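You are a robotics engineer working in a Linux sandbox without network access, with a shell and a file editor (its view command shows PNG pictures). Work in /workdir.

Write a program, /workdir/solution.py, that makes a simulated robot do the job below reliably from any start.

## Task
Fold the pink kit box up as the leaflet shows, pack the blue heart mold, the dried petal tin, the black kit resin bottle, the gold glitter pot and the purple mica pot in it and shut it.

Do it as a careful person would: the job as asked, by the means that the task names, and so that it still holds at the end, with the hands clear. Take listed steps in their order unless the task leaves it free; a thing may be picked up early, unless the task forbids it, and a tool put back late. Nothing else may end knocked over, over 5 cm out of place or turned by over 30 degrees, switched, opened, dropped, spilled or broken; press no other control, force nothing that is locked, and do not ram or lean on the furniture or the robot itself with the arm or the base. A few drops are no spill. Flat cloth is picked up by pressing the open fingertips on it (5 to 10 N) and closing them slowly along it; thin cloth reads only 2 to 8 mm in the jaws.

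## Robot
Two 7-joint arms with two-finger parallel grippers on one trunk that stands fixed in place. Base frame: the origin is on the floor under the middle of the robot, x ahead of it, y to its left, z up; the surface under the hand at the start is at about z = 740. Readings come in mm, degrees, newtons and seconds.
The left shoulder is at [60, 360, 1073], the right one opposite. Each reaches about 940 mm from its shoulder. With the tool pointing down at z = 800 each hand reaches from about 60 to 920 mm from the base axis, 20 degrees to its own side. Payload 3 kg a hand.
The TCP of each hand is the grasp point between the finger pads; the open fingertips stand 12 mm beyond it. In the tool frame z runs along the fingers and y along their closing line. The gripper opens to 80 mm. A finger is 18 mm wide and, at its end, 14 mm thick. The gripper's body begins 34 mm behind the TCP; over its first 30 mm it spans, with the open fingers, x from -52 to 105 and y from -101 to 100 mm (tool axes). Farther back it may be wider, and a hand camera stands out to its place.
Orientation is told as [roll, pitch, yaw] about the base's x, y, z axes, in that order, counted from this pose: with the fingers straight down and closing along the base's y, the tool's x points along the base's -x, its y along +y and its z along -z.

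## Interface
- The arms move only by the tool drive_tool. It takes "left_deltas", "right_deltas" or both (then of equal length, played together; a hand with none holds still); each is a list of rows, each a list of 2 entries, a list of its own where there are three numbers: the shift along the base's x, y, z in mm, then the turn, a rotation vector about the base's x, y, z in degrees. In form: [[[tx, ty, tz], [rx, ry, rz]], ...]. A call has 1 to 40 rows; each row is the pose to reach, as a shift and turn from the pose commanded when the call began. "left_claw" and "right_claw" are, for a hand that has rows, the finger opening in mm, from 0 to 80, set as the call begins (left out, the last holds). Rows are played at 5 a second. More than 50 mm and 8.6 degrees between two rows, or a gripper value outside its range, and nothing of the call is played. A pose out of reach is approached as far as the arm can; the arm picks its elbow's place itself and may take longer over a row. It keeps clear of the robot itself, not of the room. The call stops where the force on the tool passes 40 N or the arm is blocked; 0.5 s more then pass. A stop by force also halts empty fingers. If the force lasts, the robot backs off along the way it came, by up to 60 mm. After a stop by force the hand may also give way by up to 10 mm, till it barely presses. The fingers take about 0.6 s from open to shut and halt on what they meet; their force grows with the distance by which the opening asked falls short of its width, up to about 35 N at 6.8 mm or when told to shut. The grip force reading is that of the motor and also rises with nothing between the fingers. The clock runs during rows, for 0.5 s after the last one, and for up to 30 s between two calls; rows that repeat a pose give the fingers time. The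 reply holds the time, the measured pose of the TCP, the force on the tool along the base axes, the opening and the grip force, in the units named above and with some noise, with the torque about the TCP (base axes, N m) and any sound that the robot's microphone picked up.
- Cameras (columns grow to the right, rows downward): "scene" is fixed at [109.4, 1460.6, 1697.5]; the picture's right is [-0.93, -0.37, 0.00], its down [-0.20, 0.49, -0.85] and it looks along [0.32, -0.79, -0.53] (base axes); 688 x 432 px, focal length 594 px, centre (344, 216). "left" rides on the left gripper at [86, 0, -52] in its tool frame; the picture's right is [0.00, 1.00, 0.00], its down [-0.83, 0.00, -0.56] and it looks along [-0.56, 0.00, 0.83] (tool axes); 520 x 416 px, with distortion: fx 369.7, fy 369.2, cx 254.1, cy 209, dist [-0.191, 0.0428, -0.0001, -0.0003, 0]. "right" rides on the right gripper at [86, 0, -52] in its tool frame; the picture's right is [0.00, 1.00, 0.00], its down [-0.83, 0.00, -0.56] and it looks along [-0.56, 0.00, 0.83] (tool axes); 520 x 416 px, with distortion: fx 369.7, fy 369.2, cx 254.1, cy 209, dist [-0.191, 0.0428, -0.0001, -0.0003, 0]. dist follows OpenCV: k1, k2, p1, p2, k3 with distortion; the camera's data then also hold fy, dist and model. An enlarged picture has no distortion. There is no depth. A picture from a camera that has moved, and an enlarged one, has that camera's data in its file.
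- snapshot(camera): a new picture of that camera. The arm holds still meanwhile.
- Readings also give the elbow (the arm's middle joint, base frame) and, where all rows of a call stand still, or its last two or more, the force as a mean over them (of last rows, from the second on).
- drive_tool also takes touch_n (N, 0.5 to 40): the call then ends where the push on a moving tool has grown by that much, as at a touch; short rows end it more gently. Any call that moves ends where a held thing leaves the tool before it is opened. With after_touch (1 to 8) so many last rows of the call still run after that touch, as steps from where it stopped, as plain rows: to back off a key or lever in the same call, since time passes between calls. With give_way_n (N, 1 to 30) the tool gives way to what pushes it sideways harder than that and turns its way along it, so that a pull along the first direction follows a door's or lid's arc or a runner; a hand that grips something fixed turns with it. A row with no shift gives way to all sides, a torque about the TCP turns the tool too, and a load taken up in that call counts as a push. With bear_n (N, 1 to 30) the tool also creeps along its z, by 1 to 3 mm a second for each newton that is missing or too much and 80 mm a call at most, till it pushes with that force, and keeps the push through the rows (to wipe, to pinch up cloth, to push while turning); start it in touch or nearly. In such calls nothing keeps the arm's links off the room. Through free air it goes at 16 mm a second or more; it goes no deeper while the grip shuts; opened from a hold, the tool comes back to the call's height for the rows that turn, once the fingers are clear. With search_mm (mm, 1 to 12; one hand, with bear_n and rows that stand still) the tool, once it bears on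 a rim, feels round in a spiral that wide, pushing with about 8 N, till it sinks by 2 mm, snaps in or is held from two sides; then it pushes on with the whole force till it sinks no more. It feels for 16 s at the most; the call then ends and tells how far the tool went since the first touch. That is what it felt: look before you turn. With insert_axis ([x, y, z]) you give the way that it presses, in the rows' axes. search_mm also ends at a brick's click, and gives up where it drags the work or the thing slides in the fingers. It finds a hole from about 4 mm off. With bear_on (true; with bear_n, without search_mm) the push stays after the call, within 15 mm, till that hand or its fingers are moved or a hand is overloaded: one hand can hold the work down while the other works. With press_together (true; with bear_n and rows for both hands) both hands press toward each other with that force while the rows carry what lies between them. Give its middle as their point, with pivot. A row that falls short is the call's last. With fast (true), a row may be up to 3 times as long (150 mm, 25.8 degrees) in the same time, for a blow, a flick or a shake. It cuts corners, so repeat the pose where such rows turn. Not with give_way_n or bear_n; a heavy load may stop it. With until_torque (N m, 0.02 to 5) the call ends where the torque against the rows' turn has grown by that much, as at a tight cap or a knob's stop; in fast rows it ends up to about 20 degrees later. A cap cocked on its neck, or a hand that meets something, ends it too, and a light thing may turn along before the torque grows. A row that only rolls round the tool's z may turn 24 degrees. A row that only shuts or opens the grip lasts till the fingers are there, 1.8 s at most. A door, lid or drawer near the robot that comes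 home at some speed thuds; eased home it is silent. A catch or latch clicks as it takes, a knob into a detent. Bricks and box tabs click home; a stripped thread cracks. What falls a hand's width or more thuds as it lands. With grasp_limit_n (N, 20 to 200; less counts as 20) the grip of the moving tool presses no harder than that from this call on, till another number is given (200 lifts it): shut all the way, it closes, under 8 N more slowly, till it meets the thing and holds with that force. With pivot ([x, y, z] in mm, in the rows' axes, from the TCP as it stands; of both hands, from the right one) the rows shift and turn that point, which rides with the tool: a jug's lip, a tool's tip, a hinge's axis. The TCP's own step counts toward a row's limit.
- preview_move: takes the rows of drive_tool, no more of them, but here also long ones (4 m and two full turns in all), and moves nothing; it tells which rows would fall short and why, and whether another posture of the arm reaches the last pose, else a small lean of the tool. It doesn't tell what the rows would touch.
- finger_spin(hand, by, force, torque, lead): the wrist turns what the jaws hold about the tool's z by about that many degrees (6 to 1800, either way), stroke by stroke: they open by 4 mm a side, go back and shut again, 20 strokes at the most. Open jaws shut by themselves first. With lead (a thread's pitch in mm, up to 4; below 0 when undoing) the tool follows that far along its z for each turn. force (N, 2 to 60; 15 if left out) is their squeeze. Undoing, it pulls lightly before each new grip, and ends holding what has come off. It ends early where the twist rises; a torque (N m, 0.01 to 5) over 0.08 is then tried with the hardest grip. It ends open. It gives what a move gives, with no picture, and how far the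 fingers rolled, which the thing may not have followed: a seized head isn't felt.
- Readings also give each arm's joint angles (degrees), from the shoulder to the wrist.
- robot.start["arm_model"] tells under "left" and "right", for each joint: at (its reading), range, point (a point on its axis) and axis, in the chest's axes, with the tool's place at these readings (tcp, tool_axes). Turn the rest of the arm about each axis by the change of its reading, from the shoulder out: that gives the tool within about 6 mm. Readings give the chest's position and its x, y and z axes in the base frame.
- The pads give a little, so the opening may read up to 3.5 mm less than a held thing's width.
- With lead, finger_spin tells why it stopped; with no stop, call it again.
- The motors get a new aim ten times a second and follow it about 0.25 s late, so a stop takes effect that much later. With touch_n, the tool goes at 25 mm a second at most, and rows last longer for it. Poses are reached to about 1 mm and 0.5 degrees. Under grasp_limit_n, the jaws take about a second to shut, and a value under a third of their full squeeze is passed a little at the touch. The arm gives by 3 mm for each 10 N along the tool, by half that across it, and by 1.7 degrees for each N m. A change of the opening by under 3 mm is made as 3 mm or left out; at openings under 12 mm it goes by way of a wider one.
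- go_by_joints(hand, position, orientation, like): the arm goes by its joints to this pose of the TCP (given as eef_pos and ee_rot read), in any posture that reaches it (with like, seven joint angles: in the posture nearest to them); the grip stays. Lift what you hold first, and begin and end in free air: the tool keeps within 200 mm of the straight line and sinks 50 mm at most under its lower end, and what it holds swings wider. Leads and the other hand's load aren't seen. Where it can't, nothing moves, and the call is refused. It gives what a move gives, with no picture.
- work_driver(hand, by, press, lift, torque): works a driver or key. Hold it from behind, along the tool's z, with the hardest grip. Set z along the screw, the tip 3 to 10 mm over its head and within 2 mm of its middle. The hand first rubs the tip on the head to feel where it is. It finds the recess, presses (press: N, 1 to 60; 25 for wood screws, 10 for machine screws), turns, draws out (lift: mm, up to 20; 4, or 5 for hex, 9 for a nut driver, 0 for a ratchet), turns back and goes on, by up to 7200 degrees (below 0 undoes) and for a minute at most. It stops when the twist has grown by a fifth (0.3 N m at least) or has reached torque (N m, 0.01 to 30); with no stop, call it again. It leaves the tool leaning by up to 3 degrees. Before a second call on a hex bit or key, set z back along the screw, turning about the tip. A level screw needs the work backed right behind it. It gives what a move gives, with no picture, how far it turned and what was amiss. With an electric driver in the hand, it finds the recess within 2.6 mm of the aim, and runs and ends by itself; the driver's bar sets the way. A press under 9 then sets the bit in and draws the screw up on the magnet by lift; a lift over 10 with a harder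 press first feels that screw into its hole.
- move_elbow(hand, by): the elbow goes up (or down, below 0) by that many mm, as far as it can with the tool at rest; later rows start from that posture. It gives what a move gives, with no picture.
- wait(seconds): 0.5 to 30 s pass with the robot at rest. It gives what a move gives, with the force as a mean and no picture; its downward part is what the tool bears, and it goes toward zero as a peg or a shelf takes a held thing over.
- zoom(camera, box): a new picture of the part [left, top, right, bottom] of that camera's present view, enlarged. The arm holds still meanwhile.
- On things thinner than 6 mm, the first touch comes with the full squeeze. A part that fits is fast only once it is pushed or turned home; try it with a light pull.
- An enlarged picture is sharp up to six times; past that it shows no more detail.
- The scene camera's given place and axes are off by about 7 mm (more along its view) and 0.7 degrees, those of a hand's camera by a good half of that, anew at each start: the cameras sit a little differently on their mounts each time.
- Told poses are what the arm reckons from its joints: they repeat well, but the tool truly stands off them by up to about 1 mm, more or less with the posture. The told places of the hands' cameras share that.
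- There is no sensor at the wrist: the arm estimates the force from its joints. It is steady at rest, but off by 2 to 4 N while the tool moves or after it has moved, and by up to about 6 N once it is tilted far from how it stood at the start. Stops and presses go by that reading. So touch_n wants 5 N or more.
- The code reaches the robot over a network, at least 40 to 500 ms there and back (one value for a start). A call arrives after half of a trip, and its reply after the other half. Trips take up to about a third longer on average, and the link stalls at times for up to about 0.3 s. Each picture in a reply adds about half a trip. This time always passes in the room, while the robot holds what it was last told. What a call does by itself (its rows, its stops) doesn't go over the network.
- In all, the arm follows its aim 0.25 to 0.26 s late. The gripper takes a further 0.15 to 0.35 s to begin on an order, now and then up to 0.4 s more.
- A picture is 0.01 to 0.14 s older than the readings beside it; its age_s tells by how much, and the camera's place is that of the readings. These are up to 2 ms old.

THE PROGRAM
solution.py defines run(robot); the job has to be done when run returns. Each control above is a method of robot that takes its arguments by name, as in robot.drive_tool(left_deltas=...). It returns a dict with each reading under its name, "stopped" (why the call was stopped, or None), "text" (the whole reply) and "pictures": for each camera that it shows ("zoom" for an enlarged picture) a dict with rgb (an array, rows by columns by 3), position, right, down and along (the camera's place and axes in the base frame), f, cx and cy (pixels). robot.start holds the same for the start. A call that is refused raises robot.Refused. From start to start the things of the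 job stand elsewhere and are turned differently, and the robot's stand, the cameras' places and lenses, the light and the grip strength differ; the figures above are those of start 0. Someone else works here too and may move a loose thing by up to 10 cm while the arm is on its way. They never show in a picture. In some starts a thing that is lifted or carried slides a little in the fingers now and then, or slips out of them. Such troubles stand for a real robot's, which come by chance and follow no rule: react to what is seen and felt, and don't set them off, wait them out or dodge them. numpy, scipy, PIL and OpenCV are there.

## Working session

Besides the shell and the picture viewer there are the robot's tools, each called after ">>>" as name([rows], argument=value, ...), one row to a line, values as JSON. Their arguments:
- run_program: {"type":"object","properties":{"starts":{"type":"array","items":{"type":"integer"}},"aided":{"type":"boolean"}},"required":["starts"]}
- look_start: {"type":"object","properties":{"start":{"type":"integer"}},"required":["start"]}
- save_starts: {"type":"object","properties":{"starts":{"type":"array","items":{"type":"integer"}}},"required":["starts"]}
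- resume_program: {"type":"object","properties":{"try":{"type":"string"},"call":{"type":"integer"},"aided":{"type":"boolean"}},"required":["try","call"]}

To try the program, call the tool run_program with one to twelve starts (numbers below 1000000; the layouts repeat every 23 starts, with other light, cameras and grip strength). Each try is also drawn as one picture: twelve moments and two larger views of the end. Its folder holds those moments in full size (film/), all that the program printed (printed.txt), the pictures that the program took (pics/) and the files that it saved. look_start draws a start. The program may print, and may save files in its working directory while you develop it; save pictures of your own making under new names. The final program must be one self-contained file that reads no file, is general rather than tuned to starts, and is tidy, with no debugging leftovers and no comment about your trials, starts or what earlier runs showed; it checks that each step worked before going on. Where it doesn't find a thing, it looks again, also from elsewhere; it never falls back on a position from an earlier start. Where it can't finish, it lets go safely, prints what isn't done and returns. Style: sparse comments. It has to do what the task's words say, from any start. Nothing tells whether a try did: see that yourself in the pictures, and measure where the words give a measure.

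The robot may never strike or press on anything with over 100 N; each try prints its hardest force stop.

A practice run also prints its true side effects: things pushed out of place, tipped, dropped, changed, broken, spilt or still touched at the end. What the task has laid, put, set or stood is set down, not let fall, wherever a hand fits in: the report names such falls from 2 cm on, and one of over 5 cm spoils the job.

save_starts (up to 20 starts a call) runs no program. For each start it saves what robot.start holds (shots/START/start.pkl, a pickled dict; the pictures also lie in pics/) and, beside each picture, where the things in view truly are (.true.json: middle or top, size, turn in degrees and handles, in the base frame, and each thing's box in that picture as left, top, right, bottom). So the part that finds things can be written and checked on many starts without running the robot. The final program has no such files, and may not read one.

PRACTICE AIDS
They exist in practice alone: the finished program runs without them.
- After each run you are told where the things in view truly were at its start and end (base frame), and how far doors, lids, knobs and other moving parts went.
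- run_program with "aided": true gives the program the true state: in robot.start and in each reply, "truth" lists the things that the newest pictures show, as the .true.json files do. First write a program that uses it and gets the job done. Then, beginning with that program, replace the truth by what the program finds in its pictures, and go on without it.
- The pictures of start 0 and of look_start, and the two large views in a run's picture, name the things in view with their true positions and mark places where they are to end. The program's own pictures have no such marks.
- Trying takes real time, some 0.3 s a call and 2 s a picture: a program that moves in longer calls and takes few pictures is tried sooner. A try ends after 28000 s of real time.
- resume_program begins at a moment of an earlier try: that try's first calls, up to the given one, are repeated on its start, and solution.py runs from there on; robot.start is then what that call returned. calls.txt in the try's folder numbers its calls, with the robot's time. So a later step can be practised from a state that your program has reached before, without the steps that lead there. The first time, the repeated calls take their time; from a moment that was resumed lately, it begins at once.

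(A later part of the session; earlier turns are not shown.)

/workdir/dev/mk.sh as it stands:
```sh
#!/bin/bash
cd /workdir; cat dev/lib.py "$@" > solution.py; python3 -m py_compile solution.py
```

```bash
cd /workdir; ls; ls src dev; wc -l src/*; cat mk.sh; cat src/a_arms.py
```

```text
__pycache__
dev
mk.sh
mont.py
out.txt
pics
runs
shots
solution.py
src
start0
t1.py
t10.py
t2.py
t3.py
t4.py
t5.py
t6.py
t7.py
t8.py
t9.py
dev:
data.py
e1.py
e2.py
e2m.py
e3.py
e3m.py
last.sh
lib.py
lid.py
mk.sh
mock.py
mock2.py
p1.py
p2.py
steps.py
vis.py
vt.py

src:
a_arms.py
b_model.py
c_eyes.py
c_goods.py
c_truth.py
d_job.py
x_dev.py
y_exp.py
  212 src/a_arms.py
  252 src/b_model.py
  143 src/c_eyes.py
   97 src/c_goods.py
   24 src/c_truth.py
  412 src/d_job.py
   60 src/x_dev.py
   13 src/y_exp.py
 1213 total
#!/bin/bash
cd /workdir; (cd src; cat "$@") > solution.py; python3 -m py_compile solution.py
"""Folds the pink kit box, packs the five kit goods in it and shuts it.

Lengths are in mm and angles in degrees. The box frame has its origin under the middle of the
box's floor, y toward the lid and z up.
"""
import re
from collections import namedtuple
from contextlib import suppress
from functools import partial

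import cv2
import numpy as np
from scipy.spatial.transform import Rotation

HANDS = ('left', 'right')
OTHER = {'left': 'right', 'right': 'left'}
SIGN = {'left': 1, 'right': -1}
X, Y, Z = np.eye(3)
TOOL_DOWN = np.diag([-1.0, 1.0, -1.0])
TABLE = 740.0
TIP = 12.0  # from the TCP to the fingertips
FINGER = 13.3  # thickness of a fingertip


class Jam(Exception):
    """A move ended at the force limit, was blocked or was refused."""


class GiveUp(Exception):
    """A step failed in all its attempts."""


def vec(*values):
    return np.array(values, float)


def unit(v):
    return v / np.linalg.norm(v, axis=-1, keepdims=True)


def cos(angle):
    return np.cos(np.radians(angle))


def sin(angle):
    return np.sin(np.radians(angle))


def wrap(angle, period=360):
    return (angle + period / 2) % period - period / 2


def turn(axis, angle):
    x, y, z = axis
    k = np.array([[0, -z, y], [z, 0, -x], [-y, x, 0]], float)
    return np.eye(3) + sin(angle) * k + (1 - cos(angle)) * k @ k


def to_rotvec(matrix):
    return Rotation.from_matrix(matrix).as_rotvec(degrees=True)


def from_rotvec(rotvec):
    return Rotation.from_rotvec(rotvec, degrees=True).as_matrix()


def moved(pose, shift):
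    return pose[0] + shift, pose[1]


def at_least(pose, height):
    return moved(pose, Z * max(0, height - pose[0][2]))


class Frame:
    """A level frame: that of the box, or of a thing to be grasped."""

    def __init__(self, origin, yaw):
        self.origin, self.yaw, self.axes = np.array(origin, float), yaw, turn(Z, yaw)

    def point(self, x, y, z=0):
        return self.origin + self.axes @ vec(x, y, z)

    def local(self, point):
        return (point - self.origin) @ self.axes

    def pose(self, x, y, z, yaw=0, lean_x=0, lean_y=0, aside=0):
        """Tool pose that puts the fingertips' middle, or the point `aside` of it along the closing
        line, at x, y, z. The hand leans toward +x and +y by the given angles."""
        axes = self.axes @ turn(Y, lean_x) @ turn(X, -lean_y) @ turn(Z, yaw) @ TOOL_DOWN
        return self.point(x, y, z) - TIP * axes[:, 2] - aside * axes[:, 1], axes


class Arms:
    """Moves the hands through absolute poses (position, axes)."""

    def __init__(self, robot):
        self.robot, self.last, self.clicks, self.aim = robot, robot.start, 0, {}
        self.sync(*HANDS)

    def pose(self, hand):
        tilt = Rotation.from_euler('xyz', self.last[hand + '_ee_rot'], degrees=True).as_matrix()
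        return vec(*self.last[hand + '_eef_pos']), tilt @ TOOL_DOWN

    def force(self, hand):
        return vec(*self.last[hand + '_wrist_force'])

    def width(self, hand):
        return self.last[hand + '_width']

    def sync(self, *hands):
        for hand in hands:
            self.aim[hand] = self.pose(hand)

    def rows(self, paths, step, swing):
        """Cuts the paths into rows; the hands pass their n-th poses together."""
        length = max(map(len, paths.values()))
        paths = {h: [self.aim[h], *p] + p[-1:] * (length - len(p)) for h, p in paths.items()}
        rows = {h: [] for h in paths}
        for i in range(length):
            legs = {h: (p[i + 1][0] - p[i][0], to_rotvec(p[i + 1][1] @ p[i][1].T)) for h, p in paths.items()}
            size = max(max(np.linalg.norm(s) / step, np.linalg.norm(r) / swing) for s, r in legs.values())
            count = max(1, int(np.ceil(size - 1e-6)))
            for hand, (shift, rotvec) in legs.items():
                position, axes = paths[hand][i]
                rows[hand] += [(position + shift * f, from_rotvec(rotvec * f) @ axes)
                               for f in np.arange(1, count + 1) / count]
        return rows

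    def drive(self, rows, claws, options):
        request = dict(options, **{hand + '_claw': float(width) for hand, width in claws.items()})
        for hand, poses in rows.items():
            position, axes = self.aim[hand]
            request[hand + '_deltas'] = [[(p - position).tolist(), to_rotvec(a @ axes.T).tolist()] for p, a in poses]
        try:
            self.last = self.robot.drive_tool(**request)
        except self.robot.Refused as refusal:
            raise Jam(str(refusal))
        self.clicks += sum(line.count('click') for line in self.last['text'].splitlines() if 'heard' in line)
        self.aim.update({hand: poses[-1] for hand, poses in rows.items()})
        return self.last['stopped']

    def go(self, paths=None, claws=None, step=30, swing=7, hold=1, carrying=False, **options):
        """Plays a pose or a list of poses for each hand. Returns why it stopped early, or None."""
        claws = claws or {}
        paths = {h: p if isinstance(p, list) else [p] for h, p in (paths or {}).items()}
        paths.update({h: [self.aim[h]] for h in claws if h not in paths})
        rows = {h: r + r[-1:] * hold for h, r in self.rows(paths, step, swing).items()}
        done, resumed = 0, 0
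        while done < len(next(iter(rows.values()))):
            stop = self.drive({h: r[done:done + 40] for h, r in rows.items()}, claws, options)
            short = any(np.linalg.norm(self.pose(h)[0] - self.aim[h][0]) > 14 for h in rows)
            if stop or short or 'bear_n' in options:
                self.sync(*rows)
            if not stop:
                done += 40
            elif 'held thing left' in stop:
                # Card that passes between open fingers also counts as leaving them.
                resumed += 1
                if carrying or resumed > 8:
                    return stop
                row = re.search(r'row (\d+)', self.last['text'])
                done += max(0, int(row.group(1)) - 2) if row else 0
            elif 'as much as was asked' in stop:
                return stop
            else:
                self.sync(*HANDS)
                raise Jam(stop)
        return None

    def grip(self, hand, width, **options):
        self.go(claws={hand: width}, hold=3, **options)
        return self.width(hand)

    def reach(self, targets, claws=None, height=TABLE + 125):
        """Brings the hands over their targets and down on them, each from its own side."""
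        paths = {}
        for hand, target in targets.items():
            wide = moved(target, Y * 25 * SIGN[hand])
            paths[hand] = [at_least(self.aim[hand], height), at_least(wide, height), moved(target, Z * 25), target]
        self.go(paths, claws, step=45, swing=8, hold=2)
        self.sync(*targets)

    def lift(self, *hands, height=TABLE + 125):
        """Draws the hands straight up."""
        if any(self.aim[hand][0][2] < height - 5 for hand in hands):
            self.go({hand: at_least(self.aim[hand], height) for hand in hands}, hold=0)
            self.sync(*hands)

    def withdraw(self, targets):
        """Lifts the hands off the work, opens them and brings them to poses in free air."""
        self.lift(*targets)
        paths = {h: [at_least(moved(self.aim[h], Y * 25 * SIGN[h]), TABLE + 170), pose] for h, pose in targets.items()}
        self.go(paths, dict.fromkeys(targets, 80), step=45, swing=8, hold=2)
        self.sync(*targets)

    def land(self, hand, pose):
        """Feels for the table at a pose that should just touch it; returns how much higher it is."""
        self.go({hand: moved(pose, Z * 4)}, step=4)
        try:
            self.go({hand: moved(pose, Z * -5)}, step=1, hold=0, touch_n=5)
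        except Jam:
            pass
        return self.pose(hand)[0][2] - pose[0][2] + 0.2

    def bear(self, hand, force, **options):
        self.go({hand: self.aim[hand]}, hold=5, bear_n=force, insert_axis=[0, 0, -1], **options)

    def pin(self, hand, force=24):
        """Sets the fingertips down on the card and leaves them pressing on it."""
        self.go({hand: moved(self.aim[hand], Z * -20)}, step=3, hold=0, touch_n=6)
        self.bear(hand, force, bear_on=True)
```

```bash
cd /workdir; cat src/b_model.py
```

```text
def blank():
    """The panels of the flat blank, parents first: name, parent, point on the hinge, way outward, outline."""

    def both_ways(*half):
        return [*half, *[(-x, y) for x, y in half[::-1]]]

    def flipped(outline, x, y=1):
        return [(x * px, y * py) for px, py in outline]

    side = [(91.5, -83), (143.5, -83), (143.5, 83), (91.5, 83)]
    ear = [(94, 83), (141.5, 83), (141.5, 123), (131.5, 143), (94, 143)]
    wing = [(87, 294), (130.8, 277), (130.8, 194), (121.7, 175.5), (112.7, 162.4), (103.6, 152.3), (95, 147.5), (87, 145.7)]
    panels = [
        ('floor', None, (0, 0), X, both_ways((91.5, -86.5), (91.5, 86.5))),
        ('front', 'floor', (0, -86.5), -Y, both_ways((91.5, -86.5), (91.5, -139.5))),
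        ('top', 'front', (0, -139.5), -Y, both_ways((88, -139.5), (88, -146.2))),
        ('inner', 'top', (0, -146.2), -Y, both_ways((88, -146.2), (85.5, -197), (68, -197), (68, -200), (33, -200),
                                                    (33, -197))),
        ('back', 'floor', (0, 86.5), Y, both_ways((90, 86.5), (90, 139.7))),
        ('lid', 'back', (0, 139.7), Y, both_ways((87, 139.7), (87, 300.5))),
        ('flap', 'lid', (0, 300.5), Y, both_ways((81.5, 300.5), (70, 344.8)))]
    for s in -1, 1:
        panels.append((('side', s), 'floor', (91.5 * s, 0), X * s, flipped(side, s)))
        panels += [(('ear', s, e), ('side', s), (0, 83 * e), Y * e, flipped(ear, s, e)) for e in (-1, 1)]
        panels.append((('wing', s), 'lid', (87 * s, 0), X * s, flipped(wing, s)))
    return panels


class Card:
    """The box as hinged panels. A state holds x, y and yaw of the box, then the fold of each hinge."""

    def __init__(self):
        names, parents, hinges, outward, outlines = zip(*blank())
        self.index = {name: i + 2 for i, name in enumerate(names) if i}
        self.parents = [p and names.index(p) for p in parents]
        self.hinges, self.hinge_axes = np.c_[hinges, np.zeros(len(names))], np.cross(outward, Z)
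        self.bounds = np.zeros((len(names), 3, 8))
        samples = []
        for i, outline in enumerate(outlines):
            corners = np.float32(outline)
            hull = cv2.convexHull(corners)[:, 0]
            for j, (start, _, out) in enumerate(self.edges(hull)):
                self.bounds[i, :, j] = *out, -out @ start
            for start, end, out in self.edges(corners):
                count = int(np.linalg.norm(end - start) / 6)
                samples += [(i, *(start + (end - start) * (k + 0.5) / count), 0, *out, 0) for k in range(count)]
        samples = np.array(samples)
        self.panel, self.points, self.out = samples[:, 0].astype(int), samples[:, 1:4], samples[:, 4:]
        self.cut = ~self.within(np.repeat((self.points + self.out)[None], len(names), 0)).any(0)

    @staticmethod
    def edges(corners):
        way = np.sign(cv2.contourArea(corners, oriented=True))
        return [(a, b, way * unit(vec(b[1] - a[1], a[0] - b[0]))) for a, b in zip(corners, np.roll(corners, -1, 0))]

    def within(self, points):
        return (points[..., :2] @ self.bounds[:, :2] + self.bounds[:, 2:] <= 0).all(-1)

    def place(self, state):
        """Rotation and shift of each panel's middle plane."""
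        turns, shifts = [turn(Z, state[2])], [vec(state[0], state[1], TABLE + 1.5)]
        for parent, hinge, axis, fold in zip(self.parents[1:], self.hinges[1:], self.hinge_axes[1:], state[3:]):
            turns.append(turns[parent] @ turn(axis, fold))
            shifts.append(shifts[parent] + (turns[parent] - turns[-1]) @ hinge)
        return np.array(turns), np.array(shifts)

    def spots(self, state, ids, flat):
        turns, shifts = self.place(state)
        return np.einsum('nij,nj->ni', turns[self.panel[ids]], flat) + shifts[self.panel[ids]]

    def outline(self, state, picture):
        """The edge samples at which the picture should change from pink to something else."""
        turns, shifts = self.place(state)
        eye, own = picture.camera()[0], turns[self.panel]
        eyes = np.einsum('pji,pj->pi', turns, eye - shifts)
        facing = np.sign(eyes[self.panel, 2:]) * Z * 1.5

        def world(flat):
            return np.einsum('nij,nj->ni', own, flat) + shifts[self.panel]

        def hits(flat):
            """How far along the lines of sight to these points they first meet another panel."""
            rays = (world(flat) - eye) @ turns
            far = -eyes[:, 2:] / np.where(rays[..., 2] == 0, 1e-9, rays[..., 2])
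            met = self.within(eyes[:, None] + far[..., None] * rays) & (far > 0)
            met[self.panel, np.arange(len(flat))] = False
            return np.where(met, far, np.inf).min(0)

        flat = self.points + facing
        at = picture.project(world(flat))
        along = picture.project(world(flat + np.cross(self.out, Z))) - at
        inward = picture.project(world(flat - 3 * self.out)) - at
        normal = unit(along[:, ::-1] * (1, -1) + 1e-9)
        depth = (normal * inward).sum(1)
        normal *= -np.sign(depth)[:, None]
        cut_face = ((picture.project(world(flat - 2 * facing)) - at) * normal).sum(1)
        beyond = hits(self.points + 4 * self.out)
        seen = picture.shows(at) & (abs(depth) > 0.6) & (hits(flat - 3 * self.out) > 1) & (beyond > 0.99)
        ids = np.flatnonzero(seen & (np.isinf(beyond) | self.cut & (cut_face > 1.3)))
        return Outline(ids, flat[ids], at[ids], normal[ids], np.minimum(np.linalg.norm(along[ids], axis=1), 1))


Outline = namedtuple('Outline', 'ids flat at normal weight')


class Picture:
    """A hand camera's picture. `mount` is that camera's shift and turn off its told place."""

    def __init__(self, data, mount):
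        self.data, self.mount, self.rgb = data, mount, data['rgb'].astype(np.float32)
        red, green, blue = cv2.split(self.rgb)
        # Where the card is overexposed, its red and blue are restored from the green.
        blown = np.clip((red - 245) / 8, 0, 1) * np.clip((blue - 190) / 20, 0, 1)
        pink = red + blue - 2 * green
        pink += blown * np.maximum(0, 0.17 * green - pink)
        self.pink = {scale: cv2.GaussianBlur(pink, (0, 0), 0.8 * scale) for scale in (1, 2, 4, 7)}

    def camera(self):
        axes = np.c_[self.data['right'], self.data['down'], self.data['along']]
        return self.data['position'] + axes @ self.mount[:3], axes @ from_rotvec(self.mount[3:])

    def project(self, points):
        position, axes = self.camera()
        local = (points - position) @ axes
        flat = np.clip(local[..., :2] / np.maximum(local[..., 2:], 1), -2, 2)
        square = (flat ** 2).sum(-1, keepdims=True)
        k1, k2 = self.data['dist'][:2]
        focal, centre = (self.data['f'], self.data['fy']), (self.data['cx'] - 0.5, self.data['cy'] - 0.5)
        return flat * (1 + square * (k1 + k2 * square)) * focal + centre

    def shows(self, at):
        """Whether the pixels lie in the picture and clear of the open fingers."""
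        x, y = at[..., 0] / self.rgb.shape[1] - 0.5, at[..., 1] / self.rgb.shape[0] - 0.5
        return (abs(x) < 0.49) & (abs(y) < 0.49) & ~((abs(x + 0.01) > 0.2) & (y > 0.22))

    @staticmethod
    def read(image, at):
        return cv2.remap(image, np.float32(at).reshape(-1, *at.shape[-2:]), None, cv2.INTER_LINEAR,
                         borderMode=cv2.BORDER_REPLICATE).reshape(*at.shape[:-1], *image.shape[2:])

    def contrast(self, at, normal, scale):
        """From 0 to 1, how clearly the pink ends at these pixels."""
        step = self.read(self.pink[scale], at - normal * 1.6 * scale) - self.read(self.pink[scale], at + normal * 1.4 * scale)
        return np.clip(step / 16 - 0.15, 0, 1)


class Fit:
    """Fits the card to pictures."""

    def __init__(self, card, pictures, state):
        self.card, self.pictures, self.state = card, pictures, np.array(state, float)

    def outlines(self, state):
        outlines = [(picture, self.card.outline(state, picture)) for picture in self.pictures]
        return [(picture, outline) for picture, outline in outlines if len(outline.ids)]

    def evidence(self, state, scale=1):
        """For each panel, how much of its outline should be seen and how much of that is."""
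        count = len(self.card.parents)
        due, found = np.zeros(count), np.zeros(count)
        for picture, outline in self.outlines(state):
            panel = self.card.panel[outline.ids]
            due += np.bincount(panel, outline.weight, count)
            found += np.bincount(panel, outline.weight * picture.contrast(outline.at, outline.normal, scale), count)
        return due, found

    def score(self, state, scale=1):
        due, found = self.evidence(state, scale)
        return (found ** 2 / (due + 2) - 0.1 * due).sum()

    def quality(self):
        due, found = self.evidence(self.state, 2)
        return found.sum() / (due.sum() + 10)

    def search_place(self, reach, turning, scale):
        """Tries the box at all places within that reach and turn."""
        steps = np.arange(-reach, reach + 1, 1.6 * scale)
        shifts = np.stack(np.meshgrid(steps, steps, [0]), -1).reshape(-1, 1, 3)
        yaws = np.arange(-turning, turning + 0.1, 0.45 * scale)
        scores, centre = np.zeros((len(yaws), len(shifts))), vec(*self.state[:2], 0)
        for picture, outline in self.outlines(self.state):
            few = slice(None, None, 1 + scale // 2)
            spots = self.card.spots(self.state, outline.ids[few], outline.flat[few]) - centre
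            for i, yaw in enumerate(yaws):
                at = picture.project(spots @ turn(Z, yaw).T + centre + shifts)
                normal = outline.normal[few] @ turn(Z, -yaw)[:2, :2].T
                scores[i] += (picture.contrast(at, normal, scale) * picture.shows(at)) @ outline.weight[few]
        i, j = np.unravel_index(scores.argmax(), scores.shape)
        self.state[:3] += shifts[j, 0] + Z * yaws[i]

    def scan(self, way, angles, scale=2):
        """Tries folds of the first hinge in `way`; the others follow it by their given shares."""
        change = np.zeros(len(self.state))
        change[[self.card.index[name] for name in way]] = list(way.values())
        steps = np.r_[0, angles - self.state[self.card.index[next(iter(way))]]]
        scores = [self.score(self.state + change * step, scale) - 0.01 * abs(step) for step in steps]
        self.state += change * steps[np.argmax(scores)]

    def settle(self, moved, loose):
        """Searches the folds of the moved hinges, and of loose ones whose panels are not where they were."""
        for _ in range(2):
            for name in loose:
                due, found = np.array(self.evidence(self.state, 2))[:, self.card.index[name] - 2]
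                if name in moved or due > 5 and found < 0.4 * due:
                    self.scan({name: 1}, np.arange(-70 if 'ear' in name else 0, 125, 2.5))
                    if name == 'back':
                        self.scan({'back': 1, 'lid': -1}, np.arange(0, 90, 2.5))
            self.refine([name for name in loose if self.state[self.card.index[name]]])

    def refine(self, hinges=(), mounts=(), scales=(2, 2, 1, 1)):
        """Moves the box, the named hinges and the given camera mounts onto the nearest edges."""
        slots = [(self.state, i) for i in (0, 1, 2, *[self.card.index[name] for name in hinges])]
        slots += [(mount, i) for mount in mounts for i in range(6)]
        spread = vec(20, 20, 10, *[3] * len(hinges), *[3, 3, 3, 0.35, 0.35, 0.35] * len(mounts))
        for scale in scales:
            matches = [(p, o, *self.nearest_edges(p, o, scale)) for p, o in self.outlines(self.state)]
            if not matches:
                return

            def misses():
                return np.concatenate([((p.project(self.card.spots(self.state, o.ids, o.flat)) - o.at) * o.normal).sum(1)
                                       - offset for p, o, offset, _ in matches])

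            miss, slopes = misses(), []
            for values, i in slots:
                values[i] += 0.05
                slopes.append((misses() - miss) / 0.05)
                values[i] -= 0.05
            slopes, trust = np.array(slopes).T, np.concatenate([o.weight * sure for _, o, _, sure in matches])
            drift = vec(*[0 if values is self.state else values[i] for values, i in slots])
            change = np.zeros(len(slots))
            for soft in 3, 1.5, 0.8, 0.8:
                weighted = slopes.T * (trust / (1 + ((miss + slopes @ change) / (soft * scale)) ** 2))
                change = np.linalg.solve(weighted @ slopes + np.diag(spread ** -2.0), -weighted @ miss - drift / spread ** 2)
            for (values, i), step in zip(slots, change):
                values[i] += step

    @staticmethod
    def nearest_edges(picture, outline, scale):
        """How far out along its normal each sample meets the end of the pink, and how sure that is."""
        across = np.arange(-5, 5.1, 0.5) * scale
        tangent = outline.normal[:, ::-1] * (1, -1)
        lines = outline.at[:, None] + across[:, None] * outline.normal[:, None]
        profile = np.mean([picture.read(picture.pink[scale], lines + k * tangent[:, None]) for k in (-2, 0, 2)], 0)
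        fall = profile[:, :-4] - profile[:, 4:]
        across = across[2:-2]
        best = (fall * np.exp(-(across / (4 * scale)) ** 2))[:, 1:-1].argmax(1) + 1
        before, peak, after = (fall[np.arange(len(best)), best + k] for k in (-1, 0, 1))
        between = np.clip((after - before) / np.maximum(2 * (2 * peak - before - after), 1e-3), -1, 1)
        return across[best] + between * 0.5 * scale, np.clip(peak / 10 - 0.4, 0, 1)
```

```bash
cd /workdir; cat src/c_goods.py src/c_eyes.py
```

```text
def rectangle(length, width, middle=0):
    return middle + vec(1, -1, -1, 1) * length / 2 + 1j * vec(1, 1, -1, -1) * width / 2


class Good:
    """A thing to pack. Its x runs along its length and the fingers close along its y; `slot` is its x, y and
    yaw in the box. `marks` are outlines on its top, as complex corners, each with a weight: above 0 where the
    inside is brighter, below 0 where it is darker, 0 where it may be either."""

    def __init__(self, name, size, slot, marks, colour=None):
        self.name, self.slot, self.colour = name, slot, colour
        self.length, self.width, self.height = size
        self.marks = []
        for corners, weight in marks:
            for a, b in zip(corners, np.roll(corners, -1)):
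                count = max(1, int(abs(b - a) / 4))
                self.marks += [(a + (b - a) * (k + 0.5) / count, 1j * (b - a) / abs(b - a), weight) for k in range(count)]

    def grasp_turns(self):
        return range(0, 360, 15 if self.colour else 90 if self.length == self.width else 180)

    def rim(self, frame):
        if self.colour:
            return np.array([frame.point(cos(a) * self.width / 2, sin(a) * self.width / 2) for a in range(0, 360, 30)])
        return np.array([frame.point(x * self.length / 2, y * self.width / 2) for x in (-1, 0, 1) for y in (-1, 0, 1)])

    def distance(self, frame, points):
        """Level distance of points from the good when it stands at that frame."""
        radius = self.width / 2 if self.colour else 3
        over = abs(frame.local(points)[..., :2]) - vec(self.length, self.width) / 2 + radius
        return np.linalg.norm(np.maximum(over, 0), axis=-1) + np.minimum(over.max(-1), 0) - radius


HEART = np.array([6, 10.5 + 5j, 9.5 + 12j, 3 + 16j, -5 + 13j, -18, -5 - 13j, 3 - 16j, 9.5 - 12j, 10.5 - 5j])
POT = [(rectangle(13, 27), 2), (18.9 * np.exp(2j * np.pi * np.arange(20) / 20), 0)]
GOODS = [
    Good('blue heart mold', (48, 48, 18), (-29, -37, 90), [(rectangle(47, 47), 1.5), (HEART, 0)]),
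    Good('dried petal tin', (62, 40, 18), (37, -32, 90), [(rectangle(25, 29), 0), (rectangle(61, 39.5), 0)]),
    Good('black kit resin bottle', (72, 30, 20), (-43, 30, 90), [(rectangle(32, 22, -8.5), 1), (rectangle(19, 14.5, 24), 1)]),
    Good('gold glitter pot', (40, 40, 22), (38, 25, 90), POT, 'gold'),
    Good('purple mica pot', (40, 40, 22), (-2, 47, 0), POT, 'purple')]


def match(picture, good, centre, reach, cell, yaws):
    """Scores the good's marks at the places round `centre`, level with it: places, best yaws, scores."""
    count, margin = int(reach / cell), int(42 / cell)
    line = np.arange(-count - margin, count + margin + 1) * cell
    places = centre + np.stack(np.meshgrid(line, line, [0]), -1)[:, :, 0]
    at = picture.project(places)
    light = np.log(picture.read(cv2.GaussianBlur(picture.rgb, (0, 0), 0.2 + cell / 3), at) + 20)
    down, across = np.gradient(cv2.GaussianBlur(light, (0, 0), 0.8 / cell), cell, axis=(0, 1))
    slopes = ((across + 1j * down) * picture.shows(at)[..., None]).astype(np.complex64)
    bluer = 1.7 * slopes[..., 2] - 0.7 * slopes[..., 0]
    slope = bluer / np.sqrt(abs(bluer) ** 2 + 0.03 ** 2)
    either = (slopes ** 2).mean(2) / ((abs(slopes) ** 2).mean(2) + 0.02 ** 2)
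    size = 2 * count + 1
    scores = np.zeros((len(yaws), size, size), np.float32)
    for score, spin in zip(scores, np.exp(1j * np.radians(yaws))):
        for point, inward, weight in good.marks:
            i, j = margin + round((point * spin).imag / cell), margin + round((point * spin).real / cell)
            way = np.conj(inward * spin)
            image, factor = (slope, way * weight) if weight else (either, way ** 2)
            score += (image[i:i + size, j:j + size] * complex(factor)).real
    total = sum(abs(weight) or 1 for _, _, weight in good.marks)
    return places[margin:-margin, margin:-margin], yaws[scores.argmax(0)], scores.max(0) / total


def side_colour(picture, good, top):
    """From -1 to 1, whether a pot's side shows the good's own colour or the other pot's."""
    toward = picture.camera()[0] - top
    angles = np.degrees(np.arctan2(toward[1], toward[0])) + np.arange(-50, 51, 10)
    side = [top + vec(18 * cos(a), 18 * sin(a), -depth) for a in angles for depth in (12, 16, 20)]
    red, green, blue = picture.read(picture.rgb, picture.project(np.array(side))).T + 5
    share = np.mean((blue < 0.5 * green) & (red < 1.7 * green)) - np.mean((blue > 1.35 * green) & (blue > red))
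    return np.clip(3 * share * (1 if good.colour == 'gold' else -1), -1, 1)


def spot_goods(picture, centre, reach, goods=GOODS):
    """The goods that the picture shows within reach of `centre`, taken to stand level with it.
    Gives for each its score and the frame of its foot."""
    sightings = []
    for good in goods:
        places, yaws, scores = match(picture, good, centre + Z * good.height, reach, 2, np.arange(0, 360, 6))
        for _ in range(5):
            best = np.unravel_index(scores.argmax(), scores.shape)
            near, turned, fine = match(picture, good, places[best], 3, 0.5, yaws[best] + np.arange(-6, 7))
            k = np.unravel_index(fine.argmax(), fine.shape)
            doubt = 0.25 - 0.2 * side_colour(picture, good, near[k]) if good.colour else 0
            sightings.append((fine[k] - doubt, good, Frame(near[k] - Z * good.height, turned[k])))
            scores[np.linalg.norm(places - places[best], axis=-1) < 14] = 0
    found = {}
    for score, good, frame in sorted(sightings, key=lambda sighting: -sighting[0]):
        if score > 0.62 and good not in found and all(g.distance(f, frame.origin) > 8 for g, (_, f) in found.items()):
            found[good] = score, frame
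    return found


CAMERA, SIGHT = vec(86, 0, -52), unit(vec(-0.56, 0, 0.83))
BOARD = 8.0


def view(target, yaw, distance, pitch=0):
    """The tool pose whose camera looks at the target from that distance."""
    axes = turn(Z, yaw) @ turn(Y, pitch) @ TOOL_DOWN
    return target - axes @ (SIGHT * distance + CAMERA), axes


def box_views(centre, distance):
    """Two views that stand apart along x as well as y, so that no edge is ambiguous in both."""
    return {'left': view(centre + vec(30, 95, 0), -85, distance), 'right': view(centre - Y * 95, 30, distance)}


class Eyes:
    """Keeps track of the box and the goods with the hand cameras."""

    def __init__(self, robot, arms):
        self.robot, self.arms, self.card = robot, arms, Card()
        self.mounts = {hand: np.zeros(6) for hand in HANDS}
        self.state, self.loose, self.goods = None, list(self.card.index), {}

    @property
    def box(self):
        return Frame((*self.state[:2], TABLE), self.state[2])

    def angle(self, name):
        return self.state[self.card.index[name]]

    def fix(self, folds):
        """Takes these hinges to be locked at the given folds."""
        for name, angle in folds.items():
            self.state[self.card.index[name]] = angle
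        self.loose = [name for name in self.loose if name not in folds]

    def picture(self, hand):
        return Picture(self.robot.snapshot(camera=hand)['pictures'][hand], self.mounts[hand])

    def shoot(self, views):
        self.arms.withdraw(views)
        return [self.picture(hand) for hand in views]

    def find_blank(self):
        """Searches the table for the flat blank, and calibrates the camera mounts on it."""
        for x, y in (650, 180), (650, 180), (680, 0), (720, 300):
            centre = vec(x, y, TABLE)
            pictures = self.shoot({h: view(centre + Y * 110 * SIGN[h], -20 * SIGN[h], 480) for h in HANDS})
            fit = Fit(self.card, pictures, np.r_[x, y, np.zeros(1 + len(self.card.index))])
            fit.search_place(170, 55, 7)
            fit.search_place(16, 4, 2)
            fit.refine(mounts=self.mounts.values(), scales=(4, 2, 2))
            if fit.quality() > 0.5:
                centre = vec(*fit.state[:2], TABLE)
                pictures += self.shoot({'left': view(centre + vec(20, 190, 0), 0, 300),
                                        'right': view(centre - Y * 100, 100, 300)})
                pictures += self.shoot(box_views(centre, 320))
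                fit.refine(mounts=self.mounts.values(), scales=(4, 2, 2, 1, 1))
                if all(Fit(self.card, [picture], fit.state).quality() > 0.5 for picture in pictures):
                    self.state = fit.state
                    return
            for mount in self.mounts.values():
                mount[:] = 0
        raise GiveUp('finding the flat box')

    def track(self, y=0, folds=None, place=None, distance=320):
        """Measures the box anew, round the line y of its frame. `folds` and `place` are what the last step
        should have brought about; they are weighed against its having changed nothing."""
        folds, hoped = folds or {}, self.state.copy()
        hoped[[self.card.index[name] for name in folds]] = list(folds.values())
        if place:
            hoped[:3] = *place.origin[:2], place.yaw
        for distance, search in (distance, (20, 5, 4)), (460, (130, 35, 7)), (520, (200, 50, 7)):
            pictures = self.shoot(box_views(Frame((*hoped[:2], TABLE), hoped[2]).point(0, y), distance))
            fits = [Fit(self.card, pictures, state) for state in (hoped, self.state)]
            for fit in fits:
                fit.search_place(*search)
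                fit.refine(scales=(4, 4, 2))
                fit.settle(folds, self.loose)
            fit = max(fits, key=lambda fit: fit.score(fit.state, 2))
            if fit.quality() > 0.55:
                self.state = fit.state
                return
        raise GiveUp('finding the box')

    def lid_gap(self):
        """The angle by which the lid stands ajar: where the print on it agrees between the two cameras."""
        pictures = self.shoot(box_views(self.box.origin, 420))
        face = np.stack(np.meshgrid(np.arange(-70, 71), np.arange(160, 291), [-1.5]), -1)[:, :, 0]
        state, back, lid = self.state.copy(), self.card.index['back'], self.card.index['lid']

        def agreement(gap):
            state[[back, lid]] = 90, 90 - gap
            rotation, shift = (part[lid - 2] for part in self.card.place(state))
            prints = [p.read(p.rgb[..., 1], p.project(face @ rotation.T + shift)) for p in pictures]
            prints = [(cv2.GaussianBlur(p, (0, 0), 1.5) - cv2.GaussianBlur(p, (0, 0), 6)).ravel() for p in prints]
            return np.corrcoef(prints)[0, 1]

        best, gap = max((agreement(gap), gap) for gap in np.arange(-4, 25, 0.5))
        return gap if best > 0.35 else 90

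    def inside(self, point):
        return (abs(self.box.local(point)[:2]) < 90).all()

    def look_into_box(self):
        """Measures the box from the right hand and notes which goods lie in it."""
        for _ in range(2):
            picture, = self.shoot({'right': view(self.box.origin, self.box.yaw, 290, 12)})
            fit = Fit(self.card, [picture], self.state)
            fit.search_place(12, 4, 2)
            fit.refine()
            if fit.quality() > 0.55:
                self.state = fit.state
                break
            self.track()
        self.goods = {good: frame for good, frame in self.goods.items() if not self.inside(frame.origin)}
        for good, (score, frame) in spot_goods(picture, self.box.point(0, 0, 3), 90).items():
            if self.inside(frame.origin) and (score > 0.7 or good not in self.goods):
                self.goods[good] = frame

    def search(self, good, first=0):
        """Scans the table until it sees the good; returns whether it did."""
        spots = [(680, -150), (620, -270), (780, -200), (790, 20), (580, -110)]
        for x, y in spots[first:] + spots[:first]:
            centre = vec(x, y, TABLE + BOARD)
            picture, = self.shoot({'right': view(centre, 0, 360, 15)})
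            for other, (score, frame) in spot_goods(picture, centre, 200).items():
                if other not in self.goods or score > 0.75 and not self.inside(self.goods[other].origin):
                    self.goods[other] = frame
            if good in self.goods:
                return True
        return False

    def look_at(self, good, reach, among=GOODS):
        """Measures the good anew from where the hand stands; returns whether it is still within that reach."""
        picture, (x, y, _) = self.picture('right'), self.goods.pop(good).origin
        levels = (3,) if self.inside(vec(x, y, TABLE)) else (BOARD, 0)
        seen = max((spot_goods(picture, vec(x, y, TABLE + level), reach, among) for level in levels),
                   key=lambda seen: seen.get(good, [0])[0])
        self.goods.update({g: frame for g, (score, frame) in seen.items() if score > (0.68 if g is good else 0.8)})
        return good in self.goods
```

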